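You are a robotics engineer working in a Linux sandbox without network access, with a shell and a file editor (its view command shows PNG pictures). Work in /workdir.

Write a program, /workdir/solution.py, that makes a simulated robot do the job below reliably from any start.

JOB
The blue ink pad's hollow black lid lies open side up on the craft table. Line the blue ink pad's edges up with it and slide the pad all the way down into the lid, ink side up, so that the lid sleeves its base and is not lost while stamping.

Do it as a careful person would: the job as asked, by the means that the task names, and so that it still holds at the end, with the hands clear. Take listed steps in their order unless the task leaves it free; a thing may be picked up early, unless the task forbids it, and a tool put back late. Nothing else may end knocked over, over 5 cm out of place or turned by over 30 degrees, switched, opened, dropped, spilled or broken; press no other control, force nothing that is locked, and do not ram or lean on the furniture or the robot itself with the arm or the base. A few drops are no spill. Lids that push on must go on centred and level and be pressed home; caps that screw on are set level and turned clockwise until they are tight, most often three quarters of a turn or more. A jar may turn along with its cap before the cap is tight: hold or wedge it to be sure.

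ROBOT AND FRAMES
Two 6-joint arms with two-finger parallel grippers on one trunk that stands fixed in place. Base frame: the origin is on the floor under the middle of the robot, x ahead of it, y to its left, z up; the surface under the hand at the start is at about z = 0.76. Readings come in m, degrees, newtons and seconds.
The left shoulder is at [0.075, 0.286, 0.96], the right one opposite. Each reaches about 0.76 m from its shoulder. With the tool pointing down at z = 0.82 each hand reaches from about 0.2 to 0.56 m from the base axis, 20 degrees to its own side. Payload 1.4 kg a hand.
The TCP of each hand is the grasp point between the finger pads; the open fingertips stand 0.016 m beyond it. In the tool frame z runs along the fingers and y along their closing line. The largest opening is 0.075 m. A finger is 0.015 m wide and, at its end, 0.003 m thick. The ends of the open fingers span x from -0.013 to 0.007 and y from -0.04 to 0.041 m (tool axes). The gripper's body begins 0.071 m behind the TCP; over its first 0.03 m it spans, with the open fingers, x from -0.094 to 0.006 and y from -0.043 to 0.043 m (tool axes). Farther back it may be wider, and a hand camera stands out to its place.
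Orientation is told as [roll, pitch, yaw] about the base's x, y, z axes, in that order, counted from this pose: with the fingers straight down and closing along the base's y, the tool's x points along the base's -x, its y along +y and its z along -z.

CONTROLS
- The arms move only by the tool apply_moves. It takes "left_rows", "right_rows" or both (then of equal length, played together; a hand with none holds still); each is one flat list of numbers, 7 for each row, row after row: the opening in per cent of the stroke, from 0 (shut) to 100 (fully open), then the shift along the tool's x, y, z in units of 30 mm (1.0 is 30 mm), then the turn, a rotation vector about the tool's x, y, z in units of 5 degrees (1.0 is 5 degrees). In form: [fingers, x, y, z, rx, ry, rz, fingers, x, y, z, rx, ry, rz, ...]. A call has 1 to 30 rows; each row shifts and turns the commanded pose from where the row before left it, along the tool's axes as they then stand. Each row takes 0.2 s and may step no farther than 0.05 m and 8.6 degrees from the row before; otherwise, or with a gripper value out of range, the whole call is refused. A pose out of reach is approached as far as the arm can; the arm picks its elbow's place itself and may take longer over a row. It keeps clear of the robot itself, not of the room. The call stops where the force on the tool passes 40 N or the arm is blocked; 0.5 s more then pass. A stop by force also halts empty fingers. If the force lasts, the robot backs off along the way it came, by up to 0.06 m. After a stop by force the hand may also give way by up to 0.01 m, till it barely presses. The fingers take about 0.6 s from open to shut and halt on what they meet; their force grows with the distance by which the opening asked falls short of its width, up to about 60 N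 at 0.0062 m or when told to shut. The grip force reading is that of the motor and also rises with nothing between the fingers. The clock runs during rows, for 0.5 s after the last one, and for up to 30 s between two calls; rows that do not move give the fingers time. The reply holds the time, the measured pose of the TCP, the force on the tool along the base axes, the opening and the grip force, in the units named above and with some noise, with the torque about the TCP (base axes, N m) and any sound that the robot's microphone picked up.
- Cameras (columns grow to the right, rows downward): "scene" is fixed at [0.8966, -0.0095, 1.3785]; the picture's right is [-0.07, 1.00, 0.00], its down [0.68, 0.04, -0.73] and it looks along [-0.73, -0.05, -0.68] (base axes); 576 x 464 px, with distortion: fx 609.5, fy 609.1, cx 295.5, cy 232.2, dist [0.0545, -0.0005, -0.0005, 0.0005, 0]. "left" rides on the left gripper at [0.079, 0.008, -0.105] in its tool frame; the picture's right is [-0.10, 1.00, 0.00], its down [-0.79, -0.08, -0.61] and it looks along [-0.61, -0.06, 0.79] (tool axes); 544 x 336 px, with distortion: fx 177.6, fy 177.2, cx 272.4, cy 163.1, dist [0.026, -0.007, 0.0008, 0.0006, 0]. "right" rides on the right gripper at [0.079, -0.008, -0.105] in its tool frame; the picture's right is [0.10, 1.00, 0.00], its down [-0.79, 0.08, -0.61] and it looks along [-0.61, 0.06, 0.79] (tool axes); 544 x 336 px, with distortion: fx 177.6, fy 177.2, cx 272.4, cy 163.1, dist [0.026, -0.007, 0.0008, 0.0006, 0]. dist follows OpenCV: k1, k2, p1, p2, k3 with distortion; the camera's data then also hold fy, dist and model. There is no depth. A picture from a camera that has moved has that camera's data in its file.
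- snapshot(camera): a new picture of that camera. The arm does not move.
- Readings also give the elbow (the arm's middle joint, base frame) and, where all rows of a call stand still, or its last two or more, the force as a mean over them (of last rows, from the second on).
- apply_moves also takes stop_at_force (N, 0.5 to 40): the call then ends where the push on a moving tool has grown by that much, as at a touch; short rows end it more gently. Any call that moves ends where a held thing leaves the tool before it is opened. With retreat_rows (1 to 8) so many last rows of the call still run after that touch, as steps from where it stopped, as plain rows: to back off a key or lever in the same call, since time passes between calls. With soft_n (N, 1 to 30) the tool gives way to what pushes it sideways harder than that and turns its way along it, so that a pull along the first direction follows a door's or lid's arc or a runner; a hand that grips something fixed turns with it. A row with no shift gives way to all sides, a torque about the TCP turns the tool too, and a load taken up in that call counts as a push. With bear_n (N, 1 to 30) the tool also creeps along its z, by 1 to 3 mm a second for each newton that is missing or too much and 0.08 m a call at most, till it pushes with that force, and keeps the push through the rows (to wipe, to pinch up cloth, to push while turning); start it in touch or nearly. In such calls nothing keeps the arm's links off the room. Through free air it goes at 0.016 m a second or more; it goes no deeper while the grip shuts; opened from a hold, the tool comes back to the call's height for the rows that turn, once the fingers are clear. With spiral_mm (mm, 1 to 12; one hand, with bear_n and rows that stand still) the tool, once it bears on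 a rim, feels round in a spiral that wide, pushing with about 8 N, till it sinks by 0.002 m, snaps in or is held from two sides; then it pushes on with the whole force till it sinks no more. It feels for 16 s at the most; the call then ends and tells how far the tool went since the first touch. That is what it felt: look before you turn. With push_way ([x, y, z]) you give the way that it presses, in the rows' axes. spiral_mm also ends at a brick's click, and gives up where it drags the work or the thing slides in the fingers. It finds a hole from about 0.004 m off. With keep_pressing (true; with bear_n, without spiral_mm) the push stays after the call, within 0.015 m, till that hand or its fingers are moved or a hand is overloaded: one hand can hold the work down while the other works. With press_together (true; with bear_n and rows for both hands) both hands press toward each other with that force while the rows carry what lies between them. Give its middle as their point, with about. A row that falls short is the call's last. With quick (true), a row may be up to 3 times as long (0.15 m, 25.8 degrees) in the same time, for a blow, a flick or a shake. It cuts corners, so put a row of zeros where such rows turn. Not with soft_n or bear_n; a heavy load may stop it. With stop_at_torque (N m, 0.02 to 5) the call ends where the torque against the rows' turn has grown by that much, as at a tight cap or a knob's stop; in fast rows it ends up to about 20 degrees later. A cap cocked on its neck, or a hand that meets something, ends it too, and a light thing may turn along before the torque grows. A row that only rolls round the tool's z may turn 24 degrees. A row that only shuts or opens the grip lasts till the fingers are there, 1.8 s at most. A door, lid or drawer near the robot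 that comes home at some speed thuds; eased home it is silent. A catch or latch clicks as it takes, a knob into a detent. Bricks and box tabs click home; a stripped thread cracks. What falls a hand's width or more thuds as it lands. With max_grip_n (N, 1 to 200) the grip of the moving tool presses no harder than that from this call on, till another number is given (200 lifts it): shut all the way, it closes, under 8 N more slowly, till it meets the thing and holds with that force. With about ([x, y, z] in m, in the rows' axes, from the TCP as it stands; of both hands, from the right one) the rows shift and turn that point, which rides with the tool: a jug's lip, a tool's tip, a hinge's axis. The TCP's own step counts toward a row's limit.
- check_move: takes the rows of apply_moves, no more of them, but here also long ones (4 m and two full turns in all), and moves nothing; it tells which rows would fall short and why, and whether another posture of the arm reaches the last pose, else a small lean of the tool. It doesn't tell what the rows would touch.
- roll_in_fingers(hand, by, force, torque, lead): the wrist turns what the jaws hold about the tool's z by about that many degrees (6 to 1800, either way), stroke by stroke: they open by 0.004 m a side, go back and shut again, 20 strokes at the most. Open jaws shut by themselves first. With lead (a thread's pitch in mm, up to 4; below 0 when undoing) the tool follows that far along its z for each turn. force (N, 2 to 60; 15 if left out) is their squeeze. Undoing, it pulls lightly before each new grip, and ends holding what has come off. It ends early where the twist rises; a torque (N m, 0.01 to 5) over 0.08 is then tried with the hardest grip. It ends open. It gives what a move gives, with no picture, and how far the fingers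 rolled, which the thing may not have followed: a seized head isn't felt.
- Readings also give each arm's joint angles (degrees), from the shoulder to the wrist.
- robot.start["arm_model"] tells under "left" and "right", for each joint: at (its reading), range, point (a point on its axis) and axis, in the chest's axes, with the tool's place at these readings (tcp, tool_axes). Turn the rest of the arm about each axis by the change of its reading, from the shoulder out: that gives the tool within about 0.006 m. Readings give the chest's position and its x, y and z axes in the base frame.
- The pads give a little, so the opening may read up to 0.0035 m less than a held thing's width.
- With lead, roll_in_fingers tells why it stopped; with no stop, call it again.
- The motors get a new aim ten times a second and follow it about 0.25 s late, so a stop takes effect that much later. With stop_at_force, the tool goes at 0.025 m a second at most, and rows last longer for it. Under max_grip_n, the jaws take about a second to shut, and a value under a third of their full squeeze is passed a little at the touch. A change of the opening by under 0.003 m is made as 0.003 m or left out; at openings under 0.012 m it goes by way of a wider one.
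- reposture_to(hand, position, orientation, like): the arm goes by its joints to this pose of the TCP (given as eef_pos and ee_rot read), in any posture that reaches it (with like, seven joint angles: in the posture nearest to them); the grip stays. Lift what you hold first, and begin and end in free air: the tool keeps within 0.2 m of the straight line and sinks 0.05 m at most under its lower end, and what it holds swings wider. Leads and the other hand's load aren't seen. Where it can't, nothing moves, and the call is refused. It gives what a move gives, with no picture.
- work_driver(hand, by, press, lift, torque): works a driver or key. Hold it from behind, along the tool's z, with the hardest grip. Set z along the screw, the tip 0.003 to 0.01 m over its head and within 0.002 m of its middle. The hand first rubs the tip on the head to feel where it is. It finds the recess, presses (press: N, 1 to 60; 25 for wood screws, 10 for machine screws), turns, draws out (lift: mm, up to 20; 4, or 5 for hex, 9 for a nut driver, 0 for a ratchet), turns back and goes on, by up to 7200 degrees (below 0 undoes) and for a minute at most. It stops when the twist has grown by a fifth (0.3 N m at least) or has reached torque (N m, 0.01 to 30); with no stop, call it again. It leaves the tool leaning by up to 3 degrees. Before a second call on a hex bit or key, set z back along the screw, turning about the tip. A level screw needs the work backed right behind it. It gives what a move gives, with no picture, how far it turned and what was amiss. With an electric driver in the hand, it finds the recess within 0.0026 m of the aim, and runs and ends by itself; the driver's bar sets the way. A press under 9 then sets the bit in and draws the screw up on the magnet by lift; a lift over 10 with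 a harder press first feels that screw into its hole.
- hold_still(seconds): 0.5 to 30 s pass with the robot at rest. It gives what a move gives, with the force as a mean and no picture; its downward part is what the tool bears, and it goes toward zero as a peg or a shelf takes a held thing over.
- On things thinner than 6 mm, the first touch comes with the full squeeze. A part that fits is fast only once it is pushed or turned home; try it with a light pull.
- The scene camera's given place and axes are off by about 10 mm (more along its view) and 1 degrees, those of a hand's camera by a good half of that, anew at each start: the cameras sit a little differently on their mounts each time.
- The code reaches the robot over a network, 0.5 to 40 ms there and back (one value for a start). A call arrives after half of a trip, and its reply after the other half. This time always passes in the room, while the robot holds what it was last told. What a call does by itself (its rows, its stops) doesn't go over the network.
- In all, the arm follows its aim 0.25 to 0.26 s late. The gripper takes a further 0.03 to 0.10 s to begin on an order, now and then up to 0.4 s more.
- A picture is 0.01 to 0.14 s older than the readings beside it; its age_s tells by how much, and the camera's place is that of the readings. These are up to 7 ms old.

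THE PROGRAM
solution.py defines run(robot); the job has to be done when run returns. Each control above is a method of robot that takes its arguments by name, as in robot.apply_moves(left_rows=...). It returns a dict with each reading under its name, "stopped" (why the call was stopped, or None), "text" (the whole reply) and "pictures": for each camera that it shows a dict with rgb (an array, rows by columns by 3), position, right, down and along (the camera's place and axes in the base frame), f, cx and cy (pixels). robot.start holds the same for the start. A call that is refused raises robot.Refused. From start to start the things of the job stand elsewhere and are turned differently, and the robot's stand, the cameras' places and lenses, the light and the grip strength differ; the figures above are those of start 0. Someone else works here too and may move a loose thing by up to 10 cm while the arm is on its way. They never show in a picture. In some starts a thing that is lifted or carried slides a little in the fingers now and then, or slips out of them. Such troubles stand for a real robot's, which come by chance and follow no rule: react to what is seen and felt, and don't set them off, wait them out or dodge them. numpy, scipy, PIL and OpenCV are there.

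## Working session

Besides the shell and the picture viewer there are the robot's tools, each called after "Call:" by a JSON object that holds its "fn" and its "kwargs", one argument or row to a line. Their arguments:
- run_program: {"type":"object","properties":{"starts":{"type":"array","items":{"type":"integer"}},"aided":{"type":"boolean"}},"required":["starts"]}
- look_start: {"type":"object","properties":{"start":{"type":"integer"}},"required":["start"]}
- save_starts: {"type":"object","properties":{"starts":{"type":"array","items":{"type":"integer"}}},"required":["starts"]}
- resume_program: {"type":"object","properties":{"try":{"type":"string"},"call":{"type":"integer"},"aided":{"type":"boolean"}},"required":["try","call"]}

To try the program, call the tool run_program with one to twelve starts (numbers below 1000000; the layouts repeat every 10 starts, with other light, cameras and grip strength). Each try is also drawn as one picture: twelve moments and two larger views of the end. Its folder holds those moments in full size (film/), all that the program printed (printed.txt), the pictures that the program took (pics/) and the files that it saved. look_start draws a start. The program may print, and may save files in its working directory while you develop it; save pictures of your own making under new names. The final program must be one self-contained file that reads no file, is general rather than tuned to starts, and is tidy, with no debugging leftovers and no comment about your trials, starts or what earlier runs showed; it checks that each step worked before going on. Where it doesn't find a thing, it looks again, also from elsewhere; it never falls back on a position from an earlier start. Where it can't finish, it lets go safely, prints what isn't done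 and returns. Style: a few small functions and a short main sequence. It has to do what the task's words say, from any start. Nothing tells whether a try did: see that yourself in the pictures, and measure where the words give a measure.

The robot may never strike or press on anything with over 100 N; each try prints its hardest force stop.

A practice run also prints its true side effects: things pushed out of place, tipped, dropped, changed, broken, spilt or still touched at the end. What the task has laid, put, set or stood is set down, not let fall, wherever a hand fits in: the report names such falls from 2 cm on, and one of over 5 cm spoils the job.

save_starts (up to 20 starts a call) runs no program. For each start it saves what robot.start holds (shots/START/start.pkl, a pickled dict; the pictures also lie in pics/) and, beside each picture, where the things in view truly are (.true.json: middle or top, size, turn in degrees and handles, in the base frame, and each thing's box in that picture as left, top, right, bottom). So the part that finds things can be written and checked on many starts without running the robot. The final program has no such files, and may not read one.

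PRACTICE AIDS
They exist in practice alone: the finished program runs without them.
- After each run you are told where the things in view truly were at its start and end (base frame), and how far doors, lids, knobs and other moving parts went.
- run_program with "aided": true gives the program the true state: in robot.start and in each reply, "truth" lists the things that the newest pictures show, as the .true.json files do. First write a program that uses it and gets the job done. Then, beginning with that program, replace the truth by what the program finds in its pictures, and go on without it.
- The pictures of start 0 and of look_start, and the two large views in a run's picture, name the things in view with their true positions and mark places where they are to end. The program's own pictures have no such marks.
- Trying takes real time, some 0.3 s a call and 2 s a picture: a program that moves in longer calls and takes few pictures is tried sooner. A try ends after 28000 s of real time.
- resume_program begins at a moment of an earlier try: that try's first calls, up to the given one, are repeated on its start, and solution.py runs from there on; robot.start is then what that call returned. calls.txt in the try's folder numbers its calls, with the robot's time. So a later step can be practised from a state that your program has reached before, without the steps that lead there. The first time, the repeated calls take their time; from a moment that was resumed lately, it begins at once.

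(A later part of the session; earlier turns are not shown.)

```bash
cd /workdir; ls; ls dev; wc -l dev/p*.py; cat dev/build.sh; cat dev/p1_vision.py
```

```text
dev
dev_v1
dev_v2
dev_v3
m0.png
m1.png
pics
runs
shots
solution.py
start0
v.png
z.png
bad.py
badr.py
build.sh
debug.py
exp1.py
exp2.py
exp3.py
exp4.py
fr.py
fr2.py
kin.py
lg.py
lib0.py
lu.sh
mont.py
ov.py
p1_vision.py
p2_arm.py
p3_job.py
sumry.py
t1.pkl
t1.py
t10.py
t2.py
t3.py
t4.py
t5.py
t6.py
t7.py
t8.py
t9.pkl
t9.py
vis.py
  250 dev/p1_vision.py
  116 dev/p2_arm.py
  372 dev/p3_job.py
  738 total
#!/bin/bash
cd /workdir/dev
if [ "$1" = final ]; then cat p1_vision.py p2_arm.py p3_job.py > ../solution.py; else cat p1_vision.py p2_arm.py p3_job.py debug.py $1 > ../solution.py; fi
python3 -c "import ast;ast.parse(open('../solution.py').read())"
"""Seat the blue ink pad in its upturned lid.

The hand camera measures the fingers, the pad and the lid by their outlines.  The pad is
taken by the upper half of its base, dipped into the lid corner first, drawn against the
lid's walls till the edges line up, laid level and let go.

Poses are 4x4 matrices in the frame of the arm's readings.  The frame of a thing has its
origin in the middle of its underside, x along its length and z up.
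"""
from contextlib import suppress

import cv2
import numpy as np
from scipy.ndimage import map_coordinates
from scipy.spatial.transform import Rotation

inv, norm, rad = np.linalg.inv, np.linalg.norm, np.radians

TABLE = 0.76
BASE = np.array([[-0.053, -0.034, 0.0], [0.053, 0.034, 0.0105]])
FELT = np.array([[-0.050, -0.0308, 0.0105], [0.050, 0.0308, 0.0135]])
LID = np.array([[-0.0555, -0.0365, 0.0], [0.0555, 0.0365, 0.0104]])
RIM, WALL = LID[1, 2], 0.0014
STROKE, TIP = 0.075, 0.016
# A finger's outline as the hand camera sees it (tool axes, y from the finger's inner face).
FINGER = np.array([[7.1, 14.0, -28.2], [6.9, 7.5, -12.0], [6.4, 2.8, 16.0],
                   [5.6, 0.3, 16.0], [-5.9, -0.1, 14.4], [-36.2, 1.2, -20.5]]) / 1000
FINGER_ROOT = np.array([[8, 32, -62], [-80, 32, -62], [-80, 0, -62]]) / 1000
PALM = np.array([[-0.094, -0.06, -0.1], [0.008, 0.06, -0.06]])
DOWN = np.diag([-1.0, 1.0, -1.0, 1.0])
HALF_TURN = np.diag([-1.0, -1.0, 1.0, 1.0])


class Trouble(Exception):
    """A step did not work out; the job goes on from a fresh look."""


# ---------------------------------------------------------------- geometry

def pose(shift=(0, 0, 0), turn=(0, 0, 0)):
    T = np.eye(4)
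    T[:3, :3], T[:3, 3] = Rotation.from_rotvec(turn).as_matrix(), shift
    return T


def between(A, B):
    """Shift and turn (six numbers, in A's axes) that lead from pose A to pose B."""
    D = inv(A) @ B
    return np.r_[D[:3, 3], Rotation.from_matrix(D[:3, :3]).as_rotvec()]


def moved(T, d):
    return T @ pose(d[:3], d[3:])


def apply(T, points):
    return np.asarray(points) @ T[:3, :3].T + T[:3, 3]


def corners(box):
    return np.array([[x, y, z] for x in box[:, 0] for y in box[:, 1] for z in box[:, 2]])


def laid(T, other):
    """The same place and heading, flat on the table that the other thing lies on."""
    D = inv(other) @ T
    return other @ pose([*D[:2, 3], 0], [0, 0, np.arctan2(D[1, 0], D[0, 0])])


def facing(T, like):
    """The same pose of the pad or the lid, with that end ahead which points the way `like` does."""
    return T if T[:3, 0] @ like[:3, 0] > 0 else T @ HALF_TURN


def spread(xy, z, tilt, yaw):
    """How far a pose may be off: millimetres across and up, degrees of tilt and yaw."""
    return np.r_[np.array([xy, xy, z]) / 1000, rad([tilt, tilt, yaw])]


# ---------------------------------------------------------------- seeing

class View:
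    """A picture with its camera; `hidden` lists the point clouds that block the view."""

    def __init__(self, picture, mount=np.eye(4)):
        axes = np.array([picture["right"], picture["down"], picture["along"]]).T
        self.pose = pose(picture["position"], Rotation.from_matrix(axes).as_rotvec()) @ mount
        self.eye = self.pose[:3, 3]
        self.picture, self.hidden = picture, []
        light = (255 * (picture["rgb"] / 255.0) ** 1.6).astype(np.float32)
        self.bright = light[..., :2].mean(axis=2)
        self.not_blue = self.bright - light[..., 2]

    def project(self, points):
        p = (points - self.eye) @ self.pose[:3, :3]
        x, y = (np.clip(p[..., k] / np.maximum(p[..., 2], 1e-3), -2, 2) for k in (0, 1))
        k1, k2, p1, p2, k3 = self.picture["dist"]
        r2 = np.minimum(x * x + y * y, 4)
        gain = 1 + r2 * (k1 + r2 * (k2 + r2 * k3))
        u = x * gain + 2 * p1 * x * y + p2 * (r2 + 2 * x * x)
        v = y * gain + 2 * p2 * x * y + p1 * (r2 + 2 * y * y)
        return np.stack([u * self.picture["f"] + self.picture["cx"],
                         v * self.picture["fy"] + self.picture["cy"]], axis=-1)

    def hide_pad(self, pad):
        self.hidden.append(apply(pad, np.vstack([corners(BASE), corners(FELT)])))

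    def clear(self, pixels):
        """Which pixels lie in the picture and beside all that blocks the view."""
        free = ((pixels > 2) & (pixels < np.array(self.bright.shape[::-1]) - 3)).all(axis=-1)
        for cloud in self.hidden:
            hull = cv2.convexHull(self.project(cloud).astype(np.float32))[:, 0].astype(float)
            side = np.roll(hull, -1, axis=0) - hull
            out = np.c_[side[:, 1], -side[:, 0]] / (norm(side, axis=1)[:, None] + 1e-9)
            free &= (pixels @ out.T - (hull * out).sum(axis=1)).max(axis=-1) > 1.0
        return free


def along_line(a, b, gap):
    """Points on the line from a to b, each with the line's direction."""
    n = max(2, int(norm(b - a) / gap))
    return np.c_[a + np.outer((np.arange(n) + 1) / (n + 1), b - a), np.tile((b - a) / norm(b - a), (n, 1))]


def outline(view, T, points):
    """Points round the silhouette of a convex thing, running clockwise in the picture."""
    ring = points[cv2.convexHull(view.project(apply(T, points)).astype(np.float32), returnPoints=False)[:, 0]]
    return np.vstack([along_line(a, b, 0.0015) for a, b in zip(ring, np.roll(ring, -1, axis=0))])


def lid_edges(view, T):
    return view.bright, outline(view, T, corners(LID))


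def pad_edges(view, T):
    return view.not_blue, outline(view, T, corners(FELT)[1::2])


def finger_points(points, width):
    return [(points + [0, width / 2, 0]) * [1, side, 1] for side in (-1, 1)]


def finger_edges(view, T):
    first, second = finger_points(FINGER, STROKE)
    lines = [along_line(a, b, 0.0012) for f in (first, second[::-1]) for a, b in zip(f, f[1:])]
    return view.bright, np.vstack(lines)


def find_steps(image, pixels, out, reach):
    """Place and height of the steepest rise of the image near each pixel, going outward."""
    way = np.arange(-reach - 2, reach + 2.1, 0.25)
    spots = pixels[:, None] + way[:, None] * out[:, None]
    profile = sum(map_coordinates(image, (spots + k * out[:, None, ::-1] * [1, -1]).T[::-1], order=1,
                                  mode="nearest").T for k in (-0.7, 0, 0.7)) / 3
    rise = (profile[:, 8:] - profile[:, :-8] + profile[:, 6:-2] - profile[:, 2:-6]) / 2
    best = rise[:, 4:-4].argmax(axis=1)
    near = np.take_along_axis(rise, best[:, None] + np.arange(9), axis=1)
    weight = np.maximum(near - 0.6 * near[:, 4:5], 0) + 1e-9
    offset = way[best + 8] + weight @ np.linspace(-1, 1, 9) / weight.sum(axis=1)
    return pixels + offset[:, None] * out, np.where((best > 0) & (best < 8 * reach), near[:, 4], 0)


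def match_edges(view, T, edges, reach):
    """Model points, their outward normals, the edge found for each, and how many are in view."""
    image, line = edges(view, T)
    pixels = view.project(apply(T, line[:, :3]))
    ahead = view.project(apply(T, line[:, :3] + 1e-4 * line[:, 3:])) - pixels
    out = ahead[:, ::-1] * [1, -1] / (norm(ahead, axis=1)[:, None] + 1e-12)
    found, rise = find_steps(image, pixels, out, reach)
    shown = view.clear(pixels)
    good = shown & view.clear(found) & (rise > max(4, 0.2 * np.percentile(rise, 90)))
    return line[good, :3], out[good], found[good], shown.sum()


def fit(view, edges, guess, doubt, reach=4):
    """The pose that lays the edges on the picture, how many points agree, and their share."""
    T = guess
    for r in [r for r in (20, 14, 10, 7, 5, 4, 3) if r <= reach] + [2, 2]:
        points, out, found, shown = match_edges(view, T, edges, r)

        def miss(T):
            return ((view.project(apply(T, points)) - found) * out).sum(axis=1)

        for _ in range(3):
            error = miss(T)
            J = np.stack([(miss(moved(T, 1e-5 * e)) - error) / 1e-5 for e in np.eye(6)], axis=1)
            scale = max(0.4, r / 4)
            weight = 0.4 / (scale ** 2 + error ** 2)
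            H = J.T @ (J * weight[:, None]) + np.diag(doubt ** -2.0)
            T = moved(T, -np.linalg.solve(H, J.T @ (weight * error) + between(guess, T) / doubt ** 2))
    agree = int((abs(miss(T)) < 0.7).sum())
    return T, agree, agree / max(1, shown)


def top_view(view, image, height, cell):
    """The picture laid onto a level plane: its values, where they are valid, and their places."""
    x, y = np.meshgrid(np.arange(0.15, 0.85, cell), np.arange(-0.5, 0.5, cell))
    places = np.stack([x, y, np.full_like(x, height)], axis=-1)
    pixels = view.project(places)
    flat = cv2.remap(image, pixels.astype(np.float32), None, cv2.INTER_LINEAR)
    steep = view.eye[2] - height > 0.35 * norm(places - view.eye, axis=-1)
    return flat, (view.clear(pixels) & steep).astype(np.float32), places


def rectangles(view, image, box, cell=0.003):
    """Level poses where the image is low inside the box and high on all its sides, best first."""
    flat, valid, places = top_view(view, image, TABLE + box[:, 2].mean() + 0.003, cell)
    x, y = np.meshgrid(*[np.arange(-28, 29) * cell] * 2)

    def mean(region):
        kernel = (region / region.sum()).astype(np.float32)
        seen = cv2.filter2D(valid, -1, kernel)
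        return np.where(seen > 0.3, cv2.filter2D(flat * valid, -1, kernel) / np.maximum(seen, 0.3), np.nan)

    yaws, scores = rad(np.arange(0, 180, 7.5)), []
    for yaw in yaws:
        u, v = x * np.cos(yaw) + y * np.sin(yaw), y * np.cos(yaw) - x * np.sin(yaw)
        beyond = np.maximum(abs(u) - box[1, 0], abs(v) - box[1, 1])
        sides = [(s * w - half == beyond) for w, half in zip((u, v), box[1]) for s in (-1, 1)]
        steps = [mean(side & (beyond > 0) & (beyond < 0.012)) - mean(side & (beyond < 0) & (beyond > -0.012))
                 for side in sides]
        scores.append(np.sort(np.nan_to_num(steps), axis=0).transpose(1, 2, 0) @ [0.4, 0.4, 0.1, 0.1])
    best, turn = np.max(scores, axis=0), np.argmax(scores, axis=0)
    peaks = np.argwhere((best == cv2.dilate(best, np.ones((15, 15)))) & (best > 0.5 * best.max()) & (best > 0.1))
    peaks = sorted(map(tuple, peaks), key=lambda p: -best[p])[:4]
    return [pose([*places[p][:2], TABLE], [0, 0, yaws[turn[p]]]) for p in peaks]


def track(view, edges, doubt, *guesses):
    """The pose of a thing that should lie near one of the guesses, or None."""
    fits = [fit(view, edges, guess, doubt, reach) for guess in guesses for reach in (4, 10, 20)]
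    T, agree, share = max(fits, key=lambda result: result[1] * result[2])
    return T if agree > 40 and share > 0.6 else None


def search(view, edges):
    """The pose of the pad or the lid, wherever it is in the view, or None."""
    blue = np.clip(-view.not_blue / (view.bright + 8), 0, 1)
    inked = edges is pad_edges
    guesses = rectangles(view, -blue, FELT) if inked else rectangles(view, np.log(view.bright + 8) + 2 * blue, LID)
    best, most = None, 90
    for guess in guesses:
        T, agree, share = fit(view, edges, guess, spread(20, 10, 2, 10), reach=14)
        face = view.project(apply(T, corners(FELT)[1::2] * [0.5, 0.5, 1]))
        colour = [view.picture["rgb"][int(v), int(u)] + 10.0 for u, v in face[view.clear(face)]]
        if agree * share ** 3 > most and colour:
            red, green, blue = np.median(colour, axis=0)
            if (blue > 1.4 * red) == inked and red < 1.4 * green:
                best, most = T, agree * share ** 3
    return best
```

```bash
cd /workdir; cat dev/p2_arm.py
```

```text
# ---------------------------------------------------------------- moving

BEND = 38  # the least bend of the elbow, in degrees
LEAP = np.array([30, 20, 0, 20, 20, 20, 90])
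SQUEEZE = 40


class Hand:
    """One arm with its gripper and its camera."""

    def __init__(self, robot, side):
        self.robot, self.side = robot, side
        self.model = {key: np.array(value, float) for key, value in robot.start["arm_model"][side].items()}
        self.chest = np.eye(4)
        self.chest[:3, :3], self.chest[:3, 3] = np.transpose(robot.start["chest axes"]), robot.start["chest position"]
        self.shoulder = apply(self.chest, self.model["point"][0])
        self.home = pose([0.28, np.sign(self.shoulder[1]) * 0.40, 0.98]) @ DOWN
        self.opening, self.mount, self.mount_share, self.backdrop = 100, np.eye(4), 0, 0
        self.read(robot.start)

    def read(self, reply):
        turn = Rotation.from_euler("xyz", reply[self.side + "_ee_rot"], degrees=True).as_rotvec()
        self.tcp = pose(reply[self.side + "_eef_pos"], turn) @ DOWN
        self.joints = np.array(reply[self.side + "_joint angles"])
        self.width = reply[self.side + "_gripper_width"]

    def chain(self, joints):
        """The tool's pose at these joint angles, and its motion (in its axes) per degree of each."""
        T, axes, points = self.chest, [], []
        for axis, point, change in zip(self.model["axis"], self.model["point"], joints - self.model["at"]):
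            axes.append(T[:3, :3] @ axis)
            points.append(apply(T, point))
            turn = pose(point, axis * rad(change))
            T = T @ turn @ pose(-point)
        T = T @ pose(self.model["tcp"], Rotation.from_matrix(self.model["tool_axes"].T).as_rotvec())
        return T, rad(np.hstack([np.cross(axes, T[:3, 3] - points) @ T[:3, :3], axes @ T[:3, :3]]).T)

    def shoulder_turn(self, d):
        """How far the shoulder turns, forward and down, for a small shift and turn of the tool."""
        return np.linalg.lstsq(self.chain(self.joints)[1], d, rcond=1e-6)[0][1]

    def reaches(self, target):
        """Whether the arm gets there with its elbow still bent and no joint at its end."""
        joints = np.array([0.0, 50, 0, 70, 60, 90, 0])
        for _ in range(12):
            T, J = self.chain(joints)
            error = between(T, target)
            if norm(error) < 1e-3:
                low, high = self.model["range"].T
                inside = abs((joints - (low + high) / 2 + 180) % 360 - 180) <= np.maximum((high - low) / 2 - 4, 1e-3)
                return inside.all() and joints[3] > BEND
            change = np.linalg.lstsq(J, error, rcond=1e-6)[0]
            joints = joints + np.clip(change, -LEAP, LEAP)
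        return False

    def play(self, rows, **options):
        try:
            reply = self.robot.apply_moves(**{self.side + "_rows": np.ravel(rows).tolist()}, **options)
        except self.robot.Refused as refusal:
            raise Trouble(f"a move was refused: {refusal}")
        self.read(reply)
        if reply["stopped"]:
            raise Trouble(f"the {self.side} arm was stopped: {reply['stopped']}")

    def shift(self, d, step):
        count = int(np.ceil(max(norm(d[:3]) / step, norm(d[3:]) / (4 * step), 1)))
        d = d / count
        rows = [[self.opening, *(d[:3] @ pose(turn=k * d[3:])[:3, :3] / 0.03), *(d[3:] / rad(5))] for k in range(count)]
        for first in range(0, count, 30):
            self.play(rows[first:first + 30])

    def swing(self, d, most, step):
        """Shift the tool a little.  The shoulder sticks, so the wrist nods in its place, by up to `most` degrees."""
        nod = np.r_[0, 0, 0, self.chain(self.joints)[1][3:, 1]]
        self.shift(d - nod * np.clip(self.shoulder_turn(d) / self.shoulder_turn(nod), -most, most), step)

    def go(self, target, within=0.01, step=0.02):
        """Move straight to the pose, and make up for the joints' lag till the readings are that near."""
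        self.shift(between(self.tcp, target), step)
        for _ in range(6):
            error = between(self.tcp, target)
            if norm(error[:3]) < within and norm(error[3:]) < rad(0.9) + 2 * within:
                return
            self.swing(error, 0.7, step)
        if norm(between(self.tcp, target)[:3]) > within + 0.01:
            raise Trouble(f"the {self.side} hand did not get to its place")

    def grip(self, opening):
        self.opening = opening
        self.play([[opening, 0, 0, 0, 0, 0, 0]] * 3, max_grip_n=SQUEEZE)

    def rise(self, height):
        if self.tcp[2, 3] < TABLE + height - 0.01:
            self.go(pose([0, 0, TABLE + height - self.tcp[2, 3]]) @ self.tcp)

    def park(self):
        if norm(between(self.tcp, self.home)[:3]) > 0.03:
            self.rise(0.1)
            self.go(self.home, within=0.03, step=0.03)

    def look(self):
        view = View(self.robot.snapshot(camera=self.side)["pictures"][self.side], self.mount)
        parts = finger_points(np.vstack([FINGER, FINGER_ROOT]), self.width) + [corners(PALM)]
        view.hidden = [apply(self.tcp, part) for part in parts]
        return view

    def calibrate(self):
        """Find out from the open fingers, against the brightest backdrop seen so far, how the camera sits."""
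        view = View(self.robot.snapshot(camera=self.side)["pictures"][self.side])
        view.bright = self.backdrop = np.maximum(view.bright, self.backdrop)
        for reach in (20, 14, 7):
            fingers, _, share = fit(view, finger_edges, self.tcp, spread(5, 5, 0.6, 0.6), reach)
            if share > max(0.65, self.mount_share) and norm(between(self.tcp, fingers)[3:]) < rad(3):
                self.mount, self.mount_share = inv(view.pose) @ self.tcp @ inv(fingers) @ view.pose, share
```

```bash
cd /workdir; cat dev/p3_job.py
```

```text
# ---------------------------------------------------------------- planning

STAND_BACK = pose([0, 0, -0.06])  # from where the tool works to where it looks
HOLD = 0.005  # the fingertips' height over the pad's underside
LEAN, PITCH = rad([6.5, 3.5])  # the tilt that brings one corner of the pad in first
DIP = 0.005  # that corner's depth under the rim
INSET, TIGHT = np.array([0.004, 0.0035]), 0.001  # its gaps from the walls, open and shut
DRAG = 0.008  # how far the pad may draw the lid along
BEHIND = 0.008  # how far from the pad the fingertips come down to push it


def grasp(tilt, shift=0.0, height=HOLD):
    """The tool's pose in the frame of the pad, fingertips on the upper half of its base."""
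    tips = pose([shift, 0, height + 0.005 * abs(np.sin(tilt))])
    return tips @ DOWN @ pose(turn=[0, tilt, 0]) @ pose([0, 0, -TIP])


def stances(hand, pad, lid):
    """The tool's poses in the frame of the pad for looking and pushing, slanting ever more from the shoulder."""
    out = -apply(inv(pad), hand.shoulder)
    quarter = np.round(np.arctan2(out[1], out[0]) / rad(90)) * rad(90)
    level = pose(turn=between(pad, laid(pad, lid))[3:]) @ pose(turn=[0, 0, quarter])
    return [level @ grasp(-slant) for slant in rad([15, 25, 35, 45])]


def lookout(hand, pad, lid):
    """The least slanting stance from which the hand can look at the pad."""
    tools = stances(hand, pad, lid)
    return next((tool for tool in tools if hand.reaches(pad @ tool @ STAND_BACK)), tools[-1])


def tipped(side, lean, gaps, height):
    """The pad's pose in the frame of the lid, its low corner `height` over the rim and `gaps` from the walls."""
    spot = (LID[1, :2] - WALL - gaps) * [-1, side]
    return pose([*spot, RIM + height], [-side * lean, -PITCH, 0]) @ pose(BASE[1] * [1, -side, 0])


def way_in(hand, lid, tool):
    """Which long edge goes in first, and how far the pad must lean for the hand to reach; or None."""
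    side = np.sign(apply(inv(lid), hand.shoulder)[1])
    for lean in np.arange(LEAN, rad(40), rad(2)):
        if hand.reaches(lid @ tipped(side, lean, INSET, 0.009) @ tool):
            return side, lean
    return None


def beside(lid, points):
    """Whether all the points are beside or above the lid."""
    points = apply(inv(lid), points)
    return not ((abs(points[:, :2]) < LID[1, :2]).all(axis=1) & (points[:, 2] < RIM + 0.001)).any()


def finger_room(pad, lid):
    """Where along the pad, and how high, the open fingers can stand clear of the lid; or None."""
    x, y = np.meshgrid([-0.009, 0, 0.009], [-0.042, -0.038, -0.034, 0.034, 0.038, 0.042])
    for height in HOLD + np.array([0, 0.001, 0.002]):
        for shift in (0, 0.012, -0.012, 0.024, -0.024, 0.036, -0.036):
            if beside(lid, apply(pad, np.c_[x.ravel() + shift, y.ravel(), np.full(x.size, height)])):
                return shift, height
    return None


def holds(hand, pad, lid):
    """The grasps with which this hand can do the job, each with its cost."""
    room = finger_room(pad, lid)
    for tilt in rad(np.arange(-30, 31, 10)) if room else ():
        tool = grasp(tilt, *room)
        way = hand.reaches(pose([0, 0, 0.04]) @ pad @ tool) and way_in(hand, facing(lid, pad), tool)
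        if way:
            yield way[1] + 0.15 * abs(tilt), hand, pad, tool


def pushes(hand, pad, lid, wish, least, turn):
    """The pushes along the pad's axes that the hand can make: direction, length and the tool's pose on the pad."""
    x, y = np.meshgrid([-0.009, 0, 0.009], [-0.009, 0, 0.009])
    tips = np.c_[x.ravel(), y.ravel(), np.full(x.size, HOLD)]
    for axis in np.array([[1, 0, 0], [-1, 0, 0], [0, 1, 0], [0, -1, 0]]):
        way = laid(pad, lid)[:3, :3] @ axis
        length = max(wish @ way, least)
        aside = np.cross([0, 0, 1], axis) * np.clip(turn * BASE[1, 1] ** 2 / length, -0.022, 0.022)
        behind = pose(aside - axis * (BASE[1] + 0.0075 + BEHIND))
        for tool in stances(hand, pad, lid) if beside(lid, apply(pad @ behind, tips)) else ():
            if all(hand.reaches(pose(along * way) @ pad @ behind @ tool) for along in (0, BEHIND + length)):
                yield way, length, behind @ tool
                break


def overlap(pad, lid):
    """Whether the pad covers a part of the lid or nearly touches it."""
    return all((abs(apply(inv(B), A[:3, 3])[:2]) < LID[1, :2] + abs((inv(B) @ A)[:2, :2]) @ LID[1, :2] + 0.01).all()
               for A, B in ((pad, lid), (lid, pad)))


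def seated(pad, lid):
    """Whether the pad lies level on the lid's floor, between its walls."""
    under = apply(inv(lid) @ pad, corners(BASE)[::2])
    return (abs(under[:, :2]) < LID[1, :2] + 0.001).all() and under[:, 2].max() < RIM / 2


# ---------------------------------------------------------------- the job

class Job:
    """What is known of the pad and the lid, and the steps that bring them together."""

    def __init__(self, robot):
        self.robot = robot
        self.hands = [Hand(robot, side) for side in ("left", "right")]
        self.hand = self.pad = self.lid = None
        self.tool = self.held = None  # the tool's planned pose on the pad; the pad's pose in the fingers
        self.spot = None  # where the pad last lay on the table
        self.side = 0  # which of its long edges is the low one

    def views(self):
        """Pictures of the table, from ever more places."""
        if self.hand:
            yield self.hand.look()
        for hand in self.hands:
            hand.park()
        yield View(self.robot.snapshot(camera="scene")["pictures"]["scene"])
        for x, y in ((0.40, 0.05), (0.33, 0.16), (0.46, 0.16)):
            for hand in self.hands:
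                hand.go(pose([x, y * np.sign(hand.shoulder[1]), TABLE + 0.17]) @ DOWN)
                view = hand.look()
                hand.park()
                yield view

    def find(self):
        """Rough places of the pad and the lid; a lid that does not show lies under the pad."""
        pad = lid = None
        for view in self.views():
            pad = search(view, pad_edges) if pad is None else pad
            if pad is not None and self.lid is not None and overlap(pad, self.lid):
                lid = self.lid
            lid = search(view, lid_edges) if lid is None else lid
            if pad is not None and lid is not None:
                break
        if pad is None:
            raise Trouble("the pad is nowhere to be seen")
        self.pad, self.lid = pad, pad if lid is None else lid

    def choose(self):
        """Settle on the hand and the grasp that suit the job best; whether there is one."""
        ways = [way for hand in self.hands for end in (self.pad, self.pad @ HALF_TURN) for way in holds(hand, end, self.lid)]
        if ways:
            _, self.hand, self.pad, self.tool = min(ways, key=lambda way: way[0] + rad(1) * (way[1] is not self.hand))
        else:
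            self.hand = min(self.hands, key=lambda h: norm(h.shoulder - self.pad[:3, 3]) + 0.03 * (h is not self.hand))
            self.tool = lookout(self.hand, self.pad, self.lid)
        self.lid = facing(self.lid, self.pad)
        return bool(ways)

    def hover(self, place):
        for hand in self.hands:
            if hand is not self.hand or norm(between(hand.tcp, place)[3:]) > rad(120):
                hand.park()
        self.hand.go(place)

    def calibrate(self, place):
        """Look at the open fingers here, and round about if they do not stand out."""
        for x, y in ((0, 0), (-0.03, 0.08), (-0.03, -0.08), (-0.09, 0), (0, 0.04), (0, -0.04)):
            if self.hand.mount_share < 0.85 and self.hand.reaches(pose([x, y, 0]) @ place):
                self.hover(pose([x, y, 0]) @ place)
                self.hand.calibrate()
        if not self.hand.mount_share:
            raise Trouble("the fingers cannot be made out")

    def inspect(self):
        """Measure the pad, and the lid if it is under it, from close above; whether the pad is seated."""
        place = self.pad @ self.tool @ STAND_BACK
        if not self.hand.mount_share:
            self.calibrate(place)
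        self.hover(place)
        view = self.hand.look()
        pad = track(view, pad_edges, spread(20, 15, 5, 5), self.pad)
        if pad is None:
            raise Trouble("the pad is not where it was")
        self.pad, self.lid = pad, pad @ inv(self.pad) @ self.lid
        if not overlap(pad, self.lid):
            self.lid = laid(self.lid, pad)
            return False
        view.hide_pad(pad)
        lid = track(view, lid_edges, spread(15, 10, 4, 5), self.lid, laid(pad, self.lid), pad @ pose([0, 0, -WALL]))
        if lid is None:
            return False
        self.lid = lid
        return seated(pad, lid)

    def follow(self, doubt):
        pad = track(self.hand.look(), pad_edges, doubt, self.pad)
        if pad is None:
            raise Trouble("the pad is not where it was")
        self.pad = pad

    def come_down(self, tool):
        """Lower the tool to this pose on the pad, measuring the pad anew on the way."""
        for height, within in ((0.035, 0.005), (0.02, 0.003), (0.011, 0.002), (0.004, 0.002), (0, 0.0013)):
            self.hand.go(self.pad @ pose([0, 0, height]) @ tool, within, step=0.006)
            self.follow(spread(3, 3, 0.7, 1))

    def take(self):
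        """Grip the pad by its base and lift it just over the height of the rim."""
        hand = self.hand
        self.come_down(self.tool)
        if not overlap(self.pad, self.lid):
            self.spot, self.lid = self.pad, laid(self.lid, self.pad)
        elif self.spot is None:
            self.spot = laid(self.pad, self.lid)
        hand.grip(0)
        if abs(hand.width - 2 * BASE[1, 1]) > 0.003:
            raise Trouble("the fingers did not close on the pad's base")
        self.held = inv(hand.tcp) @ self.pad
        hand.go(pose([0, 0, 0.022]) @ hand.tcp, 0.003, step=0.006)

    def corner(self):
        """The gaps between the pad's low corner and the lid's two walls there, and the corner's depth."""
        pad = inv(self.lid) @ self.pad
        corner = apply(pad, BASE[1] * [-1, self.side, 0])
        depth = RIM - corner[2]
        return LID[1, :2] - WALL - (corner[:2] + max(depth, 0) * pad[:2, 2]) * [-1, self.side], depth

    def watch(self, doubt):
        """Measure the pad in the hand and the lid anew; whether the lid is still about where it was."""
        view, tcp = self.hand.look(), self.hand.tcp
        pad = track(view, pad_edges, np.r_[0.003, 0.0007, 0.0015, rad([0.3, 2, 0.4])], tcp @ self.held)
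        if pad is None or self.hand.width < 2 * BASE[1, 1] - 0.004:
            raise Trouble("the pad slipped out of the fingers")
        self.pad, self.held = pad, inv(tcp) @ pad
        view.hide_pad(pad)
        gaps, depth = self.corner()
        drawn = [self.lid @ pose([*np.minimum(gaps, 0) * [1, -self.side], 0])] if depth > 0 else []
        near = track(view, lid_edges, doubt, self.lid, *drawn)
        lid = search(view, lid_edges) if near is None else near
        if lid is None:
            raise Trouble("the lid is not to be seen")
        self.lid = facing(lid, self.lid)
        return near is not None

    def carry(self):
        """Bring the pad over the lid from the side, from where the lid can be seen."""
        for _ in range(3):
            for aside, height, doubt in ((0.085, 0.016, spread(15, 8, 2, 4)), (0.045, 0.012, spread(4, 2, 0.7, 1)),
                                         (0.018, 0.010, spread(2, 1, 0.4, 0.7)), (0, 0.008, spread(2, 1, 0.4, 0.7)),
                                         (0, 0.004, spread(2, 1, 0.4, 0.7))):
                way = way_in(self.hand, self.lid, inv(self.held))
                if way is None:
                    raise Trouble("the lid is out of reach with this grip")
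                self.side = way[0]
                place = self.lid @ tipped(*way, INSET - [0, aside], height)
                self.hand.go(place @ inv(self.held), 0.004 if aside else 0.002, step=0.008)
                if not self.watch(doubt):
                    break
            else:
                return
        raise Trouble("the lid does not stay in its place")

    def step(self, gaps, down=0.0):
        """Move the low corner to these gaps from the walls, with the pad's edges parallel to the lid's."""
        hand, lid = self.hand, self.lid
        corner = apply(inv(lid) @ self.pad, BASE[1] * [-1, self.side, 0])
        shift = np.r_[(self.corner()[0] - gaps) * [-1, self.side], -down]
        turn = between(laid(self.pad, lid), lid)[3:]
        move = lid @ pose(corner + shift, turn) @ pose(-corner) @ inv(lid)
        hand.swing(between(hand.tcp, move @ hand.tcp), 0 if down else 2, 0.003)
        if not self.watch(spread(2, 0.7, 0.25, 1)):
            raise Trouble("the lid got away from the pad")

    def line_up(self):
        """Dip the low corner into the lid, and slide it on till the pad's edges lie against the walls."""
        start = self.lid
        tips = apply(inv(self.lid) @ self.hand.tcp, np.vstack(finger_points(FINGER, self.hand.width)))
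        room = tips[:, 2].min() - RIM + self.corner()[1]
        dip = np.clip(room - 0.002, 0.003, DIP)
        for _ in range(10):
            gaps, depth = self.corner()
            if depth < 0.002:
                self.step(np.where(gaps < TIGHT, INSET, np.minimum(gaps, INSET)), dip - depth)
            elif (gaps < TIGHT).all() or norm(between(start, self.lid)[:2]) > DRAG:
                return
            else:
                self.step(np.where(gaps < TIGHT, gaps, -0.0005))
        if self.corner()[1] < 0.001:
            raise Trouble("the pad's corner does not go into the lid")

    def push(self, wish, least, turn=0.0):
        """Slide the pad with the shut fingertips, pushing off-centre to take out a turn that it has."""
        hand = self.hand
        ways = list(pushes(hand, self.pad, self.lid, wish, least, turn))
        if not ways:
            raise Trouble("there is no getting behind the pad")
        way, length, tool = max(ways, key=lambda choice: wish @ choice[0])
        hand.grip(0)
        self.come_down(tool)
        start, target = self.pad, pose(BEHIND * way) @ self.pad @ tool
        for _ in range(4 + int(length / 0.010)):
            slid = (self.pad - start)[:3, 3]
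            step = min(0.012, length - way @ slid)
            if step < 0.001 or slid[2] < -0.0025:
                break
            self.pad, target = pose(step * way) @ self.pad, pose(step * way) @ target
            hand.go(target, 0.003, step=0.006)
            self.follow(spread(6, 3, 3, 3))
        hand.go(pose([0, 0, 0.02] - BEHIND * way) @ hand.tcp, step=0.006)
        hand.go(self.pad @ lookout(hand, self.pad, self.lid) @ STAND_BACK)

    def nudge(self):
        """Slide a pad that cannot be gripped: home if it lies on the lid, else toward the shoulder."""
        offset, nearer = between(self.lid, self.pad), (self.hand.shoulder - self.pad[:3, 3]) * [1, 1, 0]
        if (abs(offset[:2]) < LID[1, :2]).all() and abs(offset[5]) < rad(20):
            home, downhill = (self.lid - self.pad)[:3, 3], (self.pad - self.lid)[:3, 2]
            self.push(home + 0.03 * downhill, 0.003, offset[5])
        elif overlap(self.pad, self.lid) or norm(nearer) > 0.45:
            self.push(0.04 * nearer / norm(nearer), 0.04)
        else:
            raise Trouble("the lid is out of reach")

    def set_down(self):
        """Put the pad back on the table, clear of the lid, if it is still held."""
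        hand = self.hand
        if self.held is not None and hand.width > 2 * BASE[1, 1] - 0.004:
            spot = facing(self.spot, self.pad)
            away = (spot - self.lid)[:3, 3] * [1, 1, 0] - [0.01, 0, 0]
            while overlap(spot, self.lid):
                spot = pose(0.005 * away / norm(away)) @ spot
            for place in (pose([0, 0, 0.02]) @ hand.tcp, *(spot @ pose([0, 0, z]) @ inv(self.held) for z in (0.024, 0.004))):
                hand.go(place, 0.004, step=0.008)

    def let_go(self):
        self.held = None
        self.hand.grip(100)
        self.hand.rise(0.08)

    def back_off(self):
        """Get the hand free and clear, whatever else goes wrong."""
        for step in (self.set_down, self.let_go) if self.hand else ():
            with suppress(Trouble):
                step()

    def attempt(self):
        """Look, and do what is left to do; whether the pad was found seated."""
        self.find()
        self.choose()
        if self.inspect():
            return True
        grippable = self.choose()
        if self.inspect():
            return True
        if grippable:
            self.take()
            self.carry()
            self.line_up()
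        else:
            self.nudge()
        self.let_go()
        return False


def run(robot):
    job, done = Job(robot), False
    for _ in range(20):
        try:
            done = job.attempt()
        except Trouble as trouble:
            print(f"Starting over: {trouble}.")
            job.back_off()
        if done:
            break
    for hand in job.hands:
        with suppress(Trouble):
            hand.park()
    print("The pad is seated in its lid." if done else "Not done: the pad is not seated in its lid.")
```

```bash
cd /workdir; cat dev/lg.py | head -50; cat dev/debug.py; cat dev/badr.py; ls runs | tail -8; python3 dev/lg.py 018_start49 150 175 2>&1 | cut -c1-220 | head -70
```

```text
"""compact log: lg.py run [from] [to]"""
import sys,re,numpy as np
L=open(f'/workdir/runs/{sys.argv[1]}/log.txt').read().splitlines();A=[x for x in sys.argv if x[0]!='-'];a=int(A[2]) if len(A)>2 else 0;b=int(A[3]) if len(A)>3 else 1e9
n=0;tr=''
for l in L:
    m=re.match(r' *#(\d+)',l)
    if m:n=int(m[1])
    if not a<=n<=b:continue
    if ' snap ' in l:
        q=re.findall(r'\[([-\d., ]+)\] yaw ([-\d.]+) tilt (\d+) z \[([\d.]+)',l);tr=''
        if len(q)==2:
            p,d=[np.array(eval(x[0])) for x in q];y=np.radians(float(q[1][1])+180);r=(p-d)*1000
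            tr=f'TRUE d({r[0]*np.cos(y)+r[1]*np.sin(y):.0f},{-r[0]*np.sin(y)+r[1]*np.cos(y):.0f}) low {float(q[0][3])*1000-760:.0f} t{q[0][2]} dy{float(q[0][1])-float(q[1][1]):.0f} lid{(d[:2]*1000).round().astype(int)}'
    elif '# watch' in l: print(n,re.sub(r' +',' ',l[10:]).replace('[ ','[').replace('pad in lid','P').replace('tool in pad','H')[:150],tr)
    elif l.startswith('#'):
        if '-g' in sys.argv or ('-d' in sys.argv and ' draw ' in l): print(re.sub(r' +',' ',l))
    elif l.startswith('    fit'):
        if '-f' in sys.argv: print(n,re.sub(r' +',' ',l))
    else: print(n,l[:160],tr if l.startswith('inside') else '')


# ================================================================ DEBUG (development builds only)
import pickle, time
import io, builtins
LOG = io.StringIO()
def print(*a):
    line = ' '.join(map(str, a)); LOG.write(line + '\n')
    if line.startswith(('Start', 'Not', 'The')): builtins.print(line)
np.set_printoptions(suppress=True, linewidth=200)
def show(d): return f'{(d[:3]*1000).round(1)} {np.degrees(d[3:]).round(1)}'
def showT(T): return show(between(np.eye(4), T))
DBG = dict(n=0, fits=[], hand=None)
class Spy:
    def __init__(s, robot): s.robot, s.start, s.Refused, s.n = robot, robot.start, robot.Refused, 0
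    def __getattr__(s, name):
        def call(**kw):
            r = getattr(s.robot, name)(**kw); s.n += 1; DBG['n'] = s.n
            if name == 'snapshot':
                t = {t['name']: t for t in r.get('truth', [])}
                print(f'  #{s.n} snap {kw["camera"]}', *[f'{k}: {t[k]["centre"]} yaw {t[k]["yaw"]} tilt {t[k]["tilt"]} z {t[k]["foot_top_z"]}' for k in ('ink pad', 'ink pad lid') if k in t])
            else:
                DBG['r'] = r
                for k in r:
                    if 'reach' in k or 'sound' in k or 'hear' in k: print('  !!', k, r[k])
            return r
        return call
_fit, _go, _grip, _run, _way_in = fit, Hand.go, Hand.grip, run, way_in
def fit(view, edges, guess, doubt, reach=4):
    T, a, s = _fit(view, edges, guess, doubt, reach)
    print(f'    fit {edges.__name__} r{reach} n {a} share {s:.2f} moved {show(between(guess, T))}')
    DBG['fits'].append(dict(n=DBG['n'], picture=view.picture, pose=view.pose, hidden=list(view.hidden), edges=edges.__name__, guess=guess, T=T, doubt=doubt, reach=reach, agree=a, share=s))
    return T, a, s
def go(self, target, *a, **k):
    n = DBG['n']
    try: _go(self, target, *a, **k)
    finally:
        r = DBG['r']
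        print(f'#{DBG["n"]} t {r["time"]} go {self.side} {target[:3,3].round(4)} x{DBG["n"]-n} err {show(between(target, self.tcp))} F {r[self.side+"_force"]} w {self.width} elbow {self.joints[3]}')
def grip(self, o):
    _grip(self, o); print('grip', o, self.width, DBG['r'][self.side + '_finger_force'])
Hand.go, Hand.grip = go, grip
_watch, _inside, _choose = Job.watch, seated, Job.choose
def watch(self, doubt):
    r = _watch(self, doubt); g, d = self.corner()
    print(f'  # watch {r} gaps {(g*1000).round(1)} depth {d*1000:.1f} lean 0 pad in lid {show(between(self.lid, self.pad))} tool in pad {show(between(DOWN, inv(self.held)))}')
    return r
def seated(pad, lid):
    r = _inside(pad, lid); print('inside', r, show(between(lid, pad)), 't', DBG['r']['time']); return r
def choose(self):
    r = _choose(self); print('choose', r, self.hand.side, showT(self.pad), showT(self.lid), show(between(DOWN, self.tool))); return r
_draw, _push = Job.step, Job.push
def draw(self, gaps, depth=0.0, *a):
    q = self.hand.joints.copy()
    try: _draw(self, gaps, depth, *a)
    finally: print(f'#{DBG["n"]} draw {(np.array(gaps)*1000).round(1)} {depth*1000:.1f} dq {(self.hand.joints-q).round(1)} elbow {self.hand.joints[3]} F {DBG["r"][self.hand.side+"_force"]}')
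def push(self, wish, least, turn=0.):
    print('push', (wish*1000).round(), least, round(np.degrees(turn), 1)); _push(self, wish, least, turn); print('pushed')
_lu = Job.line_up
def lu(self):
    tips = apply(inv(self.lid) @ self.hand.tcp, np.vstack(finger_points(FINGER, self.hand.width)))
    print('room', round(1000*(tips[:, 2].min() - RIM + self.corner()[1]), 1)); _lu(self)
Job.step, Job.push, Job.line_up = draw, push, lu
Job.watch, Job.choose = watch, choose
def run(robot):
    try: _run(Spy(robot))
    finally:
        pickle.dump(DBG['fits'], open('fits.pkl', 'wb'))
        open('log.txt', 'w').write(LOG.getvalue())


# forced bad releases, to practise the recovery
_line_up = Job.line_up
BAD = dict(n=0)
def line_up(self):
    if BAD['n'] >= len(CASES): return _line_up(self)
    k = (BAD['n'] + int(round(sum(self.robot.start['left_joint angles'] + self.robot.start['right_joint angles']) * 10))) % len(ALL)
    BAD['n'] += 1
    dx, dy, yaw = ALL[k]
    if RANDOM:
        g = np.random.default_rng(int(round(sum(self.robot.start['left_joint angles'] + self.robot.start['right_joint angles']) * 10)))
        dx, dy, yaw = (g.uniform(-1, 1, 3) * [35, 40, 10] * g.choice([0.15, 0.4, 1])).round() + [1, 1, 0]
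    print('BAD release', dx, dy, yaw)
    side, lean = way_in(self.hand, self.lid, inv(self.held))
    place = self.lid @ pose(turn=[0, 0, rad(yaw)]) @ tipped(side, lean, np.array([dx, dy]) / 1000, 0.003)
    for _ in range(2):
        self.hand.go(place @ inv(self.held), 0.0015, step=0.006); self.watch(spread(2, 1, .4, .7))
ALL = [(1, 6, 0), (1, 11, 0), (6, 1, 0), (5, 5, 0), (1, 3, 4), (1, -4, 0), (8, 8, -8), (1, 20, 0)]
CASES = [0]
RANDOM = True
Job.line_up = line_up
017_start38
017_start49
017_start69
017_start79
018_start1
018_start38
018_start49
018_start79
150 pushed 
150 grip 100 0.0744 0.1 
152 choose False left [629.7 155.4 776.3] [-2.7 -1.6 73.6] [631.1 154.6 764.2] [-2.2 -1.  74.5] [ -0.1   6.5 -21.7] [ 19.2 -18.9  88.5] 
154 inside False [-2.1  1.5 10.3] [-0.9 -0.1 -1.3] t 160.2 TRUE d(-2,1) low 10 t0 dy-1 lid[628 160]
154 choose False left [629.5 155.5 775.5] [-2.6 -1.7 73.6] [631.8 157.  765.2] [-1.9 -1.1 74.9] [ -0.    6.4 -21.7] [ 19.  -18.9  88.5] 
156 inside False [-2.2  1.5 10.4] [-1.  -0.2 -1.2] t 161.3 TRUE d(-2,1) low 10 t0 dy-1 lid[628 160]
156 push [  2.   2. -10.] 0.003 -1.2 
156 grip 0 0.0 45.7 
171 Starting over: the left hand did not get to its place. 
171 grip 100 0.0747 0.1 
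174 choose False left [653.8 172.1 775.5] [-4.3 -1.6 72.9] [631.7 157.3 764.4] [-1.8 -0.9 74.9] [  0.3   5.9 -21.9] [ 17.2 -18.6  88.9] 
```

```bash
cd /workdir; python3 dev/lg.py 018_start49 156 176 -g 2>&1 | cut -c1-220 | head -70; grep -n "^1[67][0-9]" runs/018_start49/calls.txt | cut -c1-260 | head -30
```

```text
156 inside False [-2.2  1.5 10.4] [-1.  -0.2 -1.2] t 161.3 TRUE d(-2,1) low 10 t0 dy-1 lid[628 160]
156 push [  2.   2. -10.] 0.003 -1.2 
156 grip 0 0.0 45.7 
#158 t 168.4 go left [0.6092 0.0905 0.8316] x1 err [-0.8 1.2 -0. ] [ 0. -0.1 0.2] F [-13.9, 6.3, -0.8] w 0.0 elbow 32.2
#161 t 170.4 go left [0.6102 0.0864 0.8172] x2 err [ 1.3 -0.1 0.1] [ 0.1 0.2 -0.2] F [-7.8, 3.9, 0.8] w 0.0 elbow 30.9
#163 t 171.4 go left [0.6099 0.0863 0.8084] x1 err [-0.3 -0.8 0.7] [ 0. 0.1 -0. ] F [2.7, -0.9, 0.6] w 0.0 elbow 31.2
#171 t 178.5 go left [0.61 0.0864 0.8016] x7 err [12.1 -0. 10.3] [-0.2 2.2 0.1] F [-1.4, 1.5, -0.2] w 0.0 elbow 32.7
171 Starting over: the left hand did not get to its place. 
171 grip 100 0.0747 0.1 
#173 t 181.3 go left [0.6044 0.0881 0.84 ] x1 err [-1.5 0.2 -7.2] [ 0.2 -0.7 -0.1] F [-3.1, 0.7, -0.1] w 0.0747 elbow 21.1
174 choose False left [653.8 172.1 775.5] [-4.3 -1.6 72.9] [631.7 157.3 764.4] [-1.8 -0.9 74.9] [  0.3   5.9 -21.9] [ 17.2 -18.6  88.9] 
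#176 t 184.8 go left [0.6209 0.1827 0.8504] x2 err [ 2. -0.6 1.8] [0.4 0.8 0.1] F [14.6, -4.4, 0.0] w 0.0747 elbow 41.2
160:160 169.6 s apply_moves
161:161 170.4 s apply_moves
162:162 170.4 s snapshot
163:163 171.4 s apply_moves
164:164 171.4 s snapshot
165:165 172.4 s apply_moves
166:166 173.6 s apply_moves
167:167 174.7 s apply_moves
168:168 175.4 s apply_moves
169:169 176.4 s apply_moves
170:170 177.3 s apply_moves
171:171 178.5 s apply_moves
172:172 180.0 s apply_moves
173:173 181.3 s apply_moves
174:174 181.4 s snapshot
175:175 184.1 s apply_moves
176:176 184.8 s apply_moves
177:177 184.9 s snapshot
178:178 185.9 s apply_moves
179:179 189.4 s apply_moves
```

```bash
cd /workdir; ls shots; ls runs/018_start49 | head; ls runs/018_start49/pics | tail -5; grep -n "^#15[89]\|^#16\|^#171\|  #16[0-9]" runs/018_start49/log.txt | cut -c1-250; sed -n 1,30p dev/t10.py
```

```text
0
1
10
11
12
13
14
15
16
17
18
19
2
3
4
5
6
7
8
9
calls.txt
film
film.png
fits.pkl
log.txt
pics
printed.txt
solution.py
187_left.png
198_left.json
198_left.png
201_left.json
201_left.png
35:#16 t 34.6 go left [0.5142 0.0572 0.8433] x2 err [-0.   0.2 -1.5] [ 0.5 -0.2  0.1] F [2.1, -1.4, -1.4] w 0.075 elbow 51.8
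403:#158 t 168.4 go left [0.6092 0.0905 0.8316] x1 err [-0.8  1.2 -0. ] [ 0.  -0.1  0.2] F [-13.9, 6.3, -0.8] w 0.0 elbow 32.2
408:#161 t 170.4 go left [0.6102 0.0864 0.8172] x2 err [ 1.3 -0.1  0.1] [ 0.1  0.2 -0.2] F [-7.8, 3.9, 0.8] w 0.0 elbow 30.9
409:  #162 snap left ink pad: [0.626, 0.158, 0.777] yaw -105.0 tilt 0 z [0.77, 0.785] ink pad lid: [0.628, 0.16, 0.765] yaw -104.0 tilt 0 z [0.76, 0.77]
413:#163 t 171.4 go left [0.6099 0.0863 0.8084] x1 err [-0.3 -0.8  0.7] [ 0.   0.1 -0. ] F [2.7, -0.9, 0.6] w 0.0 elbow 31.2
414:  #164 snap left ink pad: [0.626, 0.158, 0.777] yaw -105.0 tilt 0 z [0.77, 0.785] ink pad lid: [0.628, 0.16, 0.765] yaw -104.0 tilt 0 z [0.76, 0.77]
418:#171 t 178.5 go left [0.61   0.0864 0.8016] x7 err [12.1 -0.  10.3] [-0.2  2.2  0.1] F [-1.4, 1.5, -0.2] w 0.0 elbow 32.7
import pickle,glob
exec(open('/workdir/dev/p1_vision.py').read())
np.set_printoptions(suppress=True)
for d in sorted(glob.glob('/workdir/runs/01[4-7]_*')):
    F=[f for f in pickle.load(open(d+'/fits.pkl','rb')) if f['edges']=='finger_edges' and f['reach']==20]
    if len(F)<2: continue
    back={};out=[]
    for f in F[:8]:
        v=View(f['picture']);side=round(between(f['guess'],v.pose)[1],3)>0
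        v.bright=back[side]=np.maximum(back.get(side,0),v.bright)
        T,a,s=max((fit(v,finger_edges,f['guess'],spread(5,5,.6,.6),r) for r in(20,14,7)),key=lambda r:r[2])
        out.append(f"{'L' if side else 'R'} {f['share']:.2f}{(between(f['guess'],f['T'])[:3]*1000).round(1)}>{s:.2f}{(between(f['guess'],T)[:3]*1000).round(1)}")
    print(d[-11:],*out,sep='\n    ')
```

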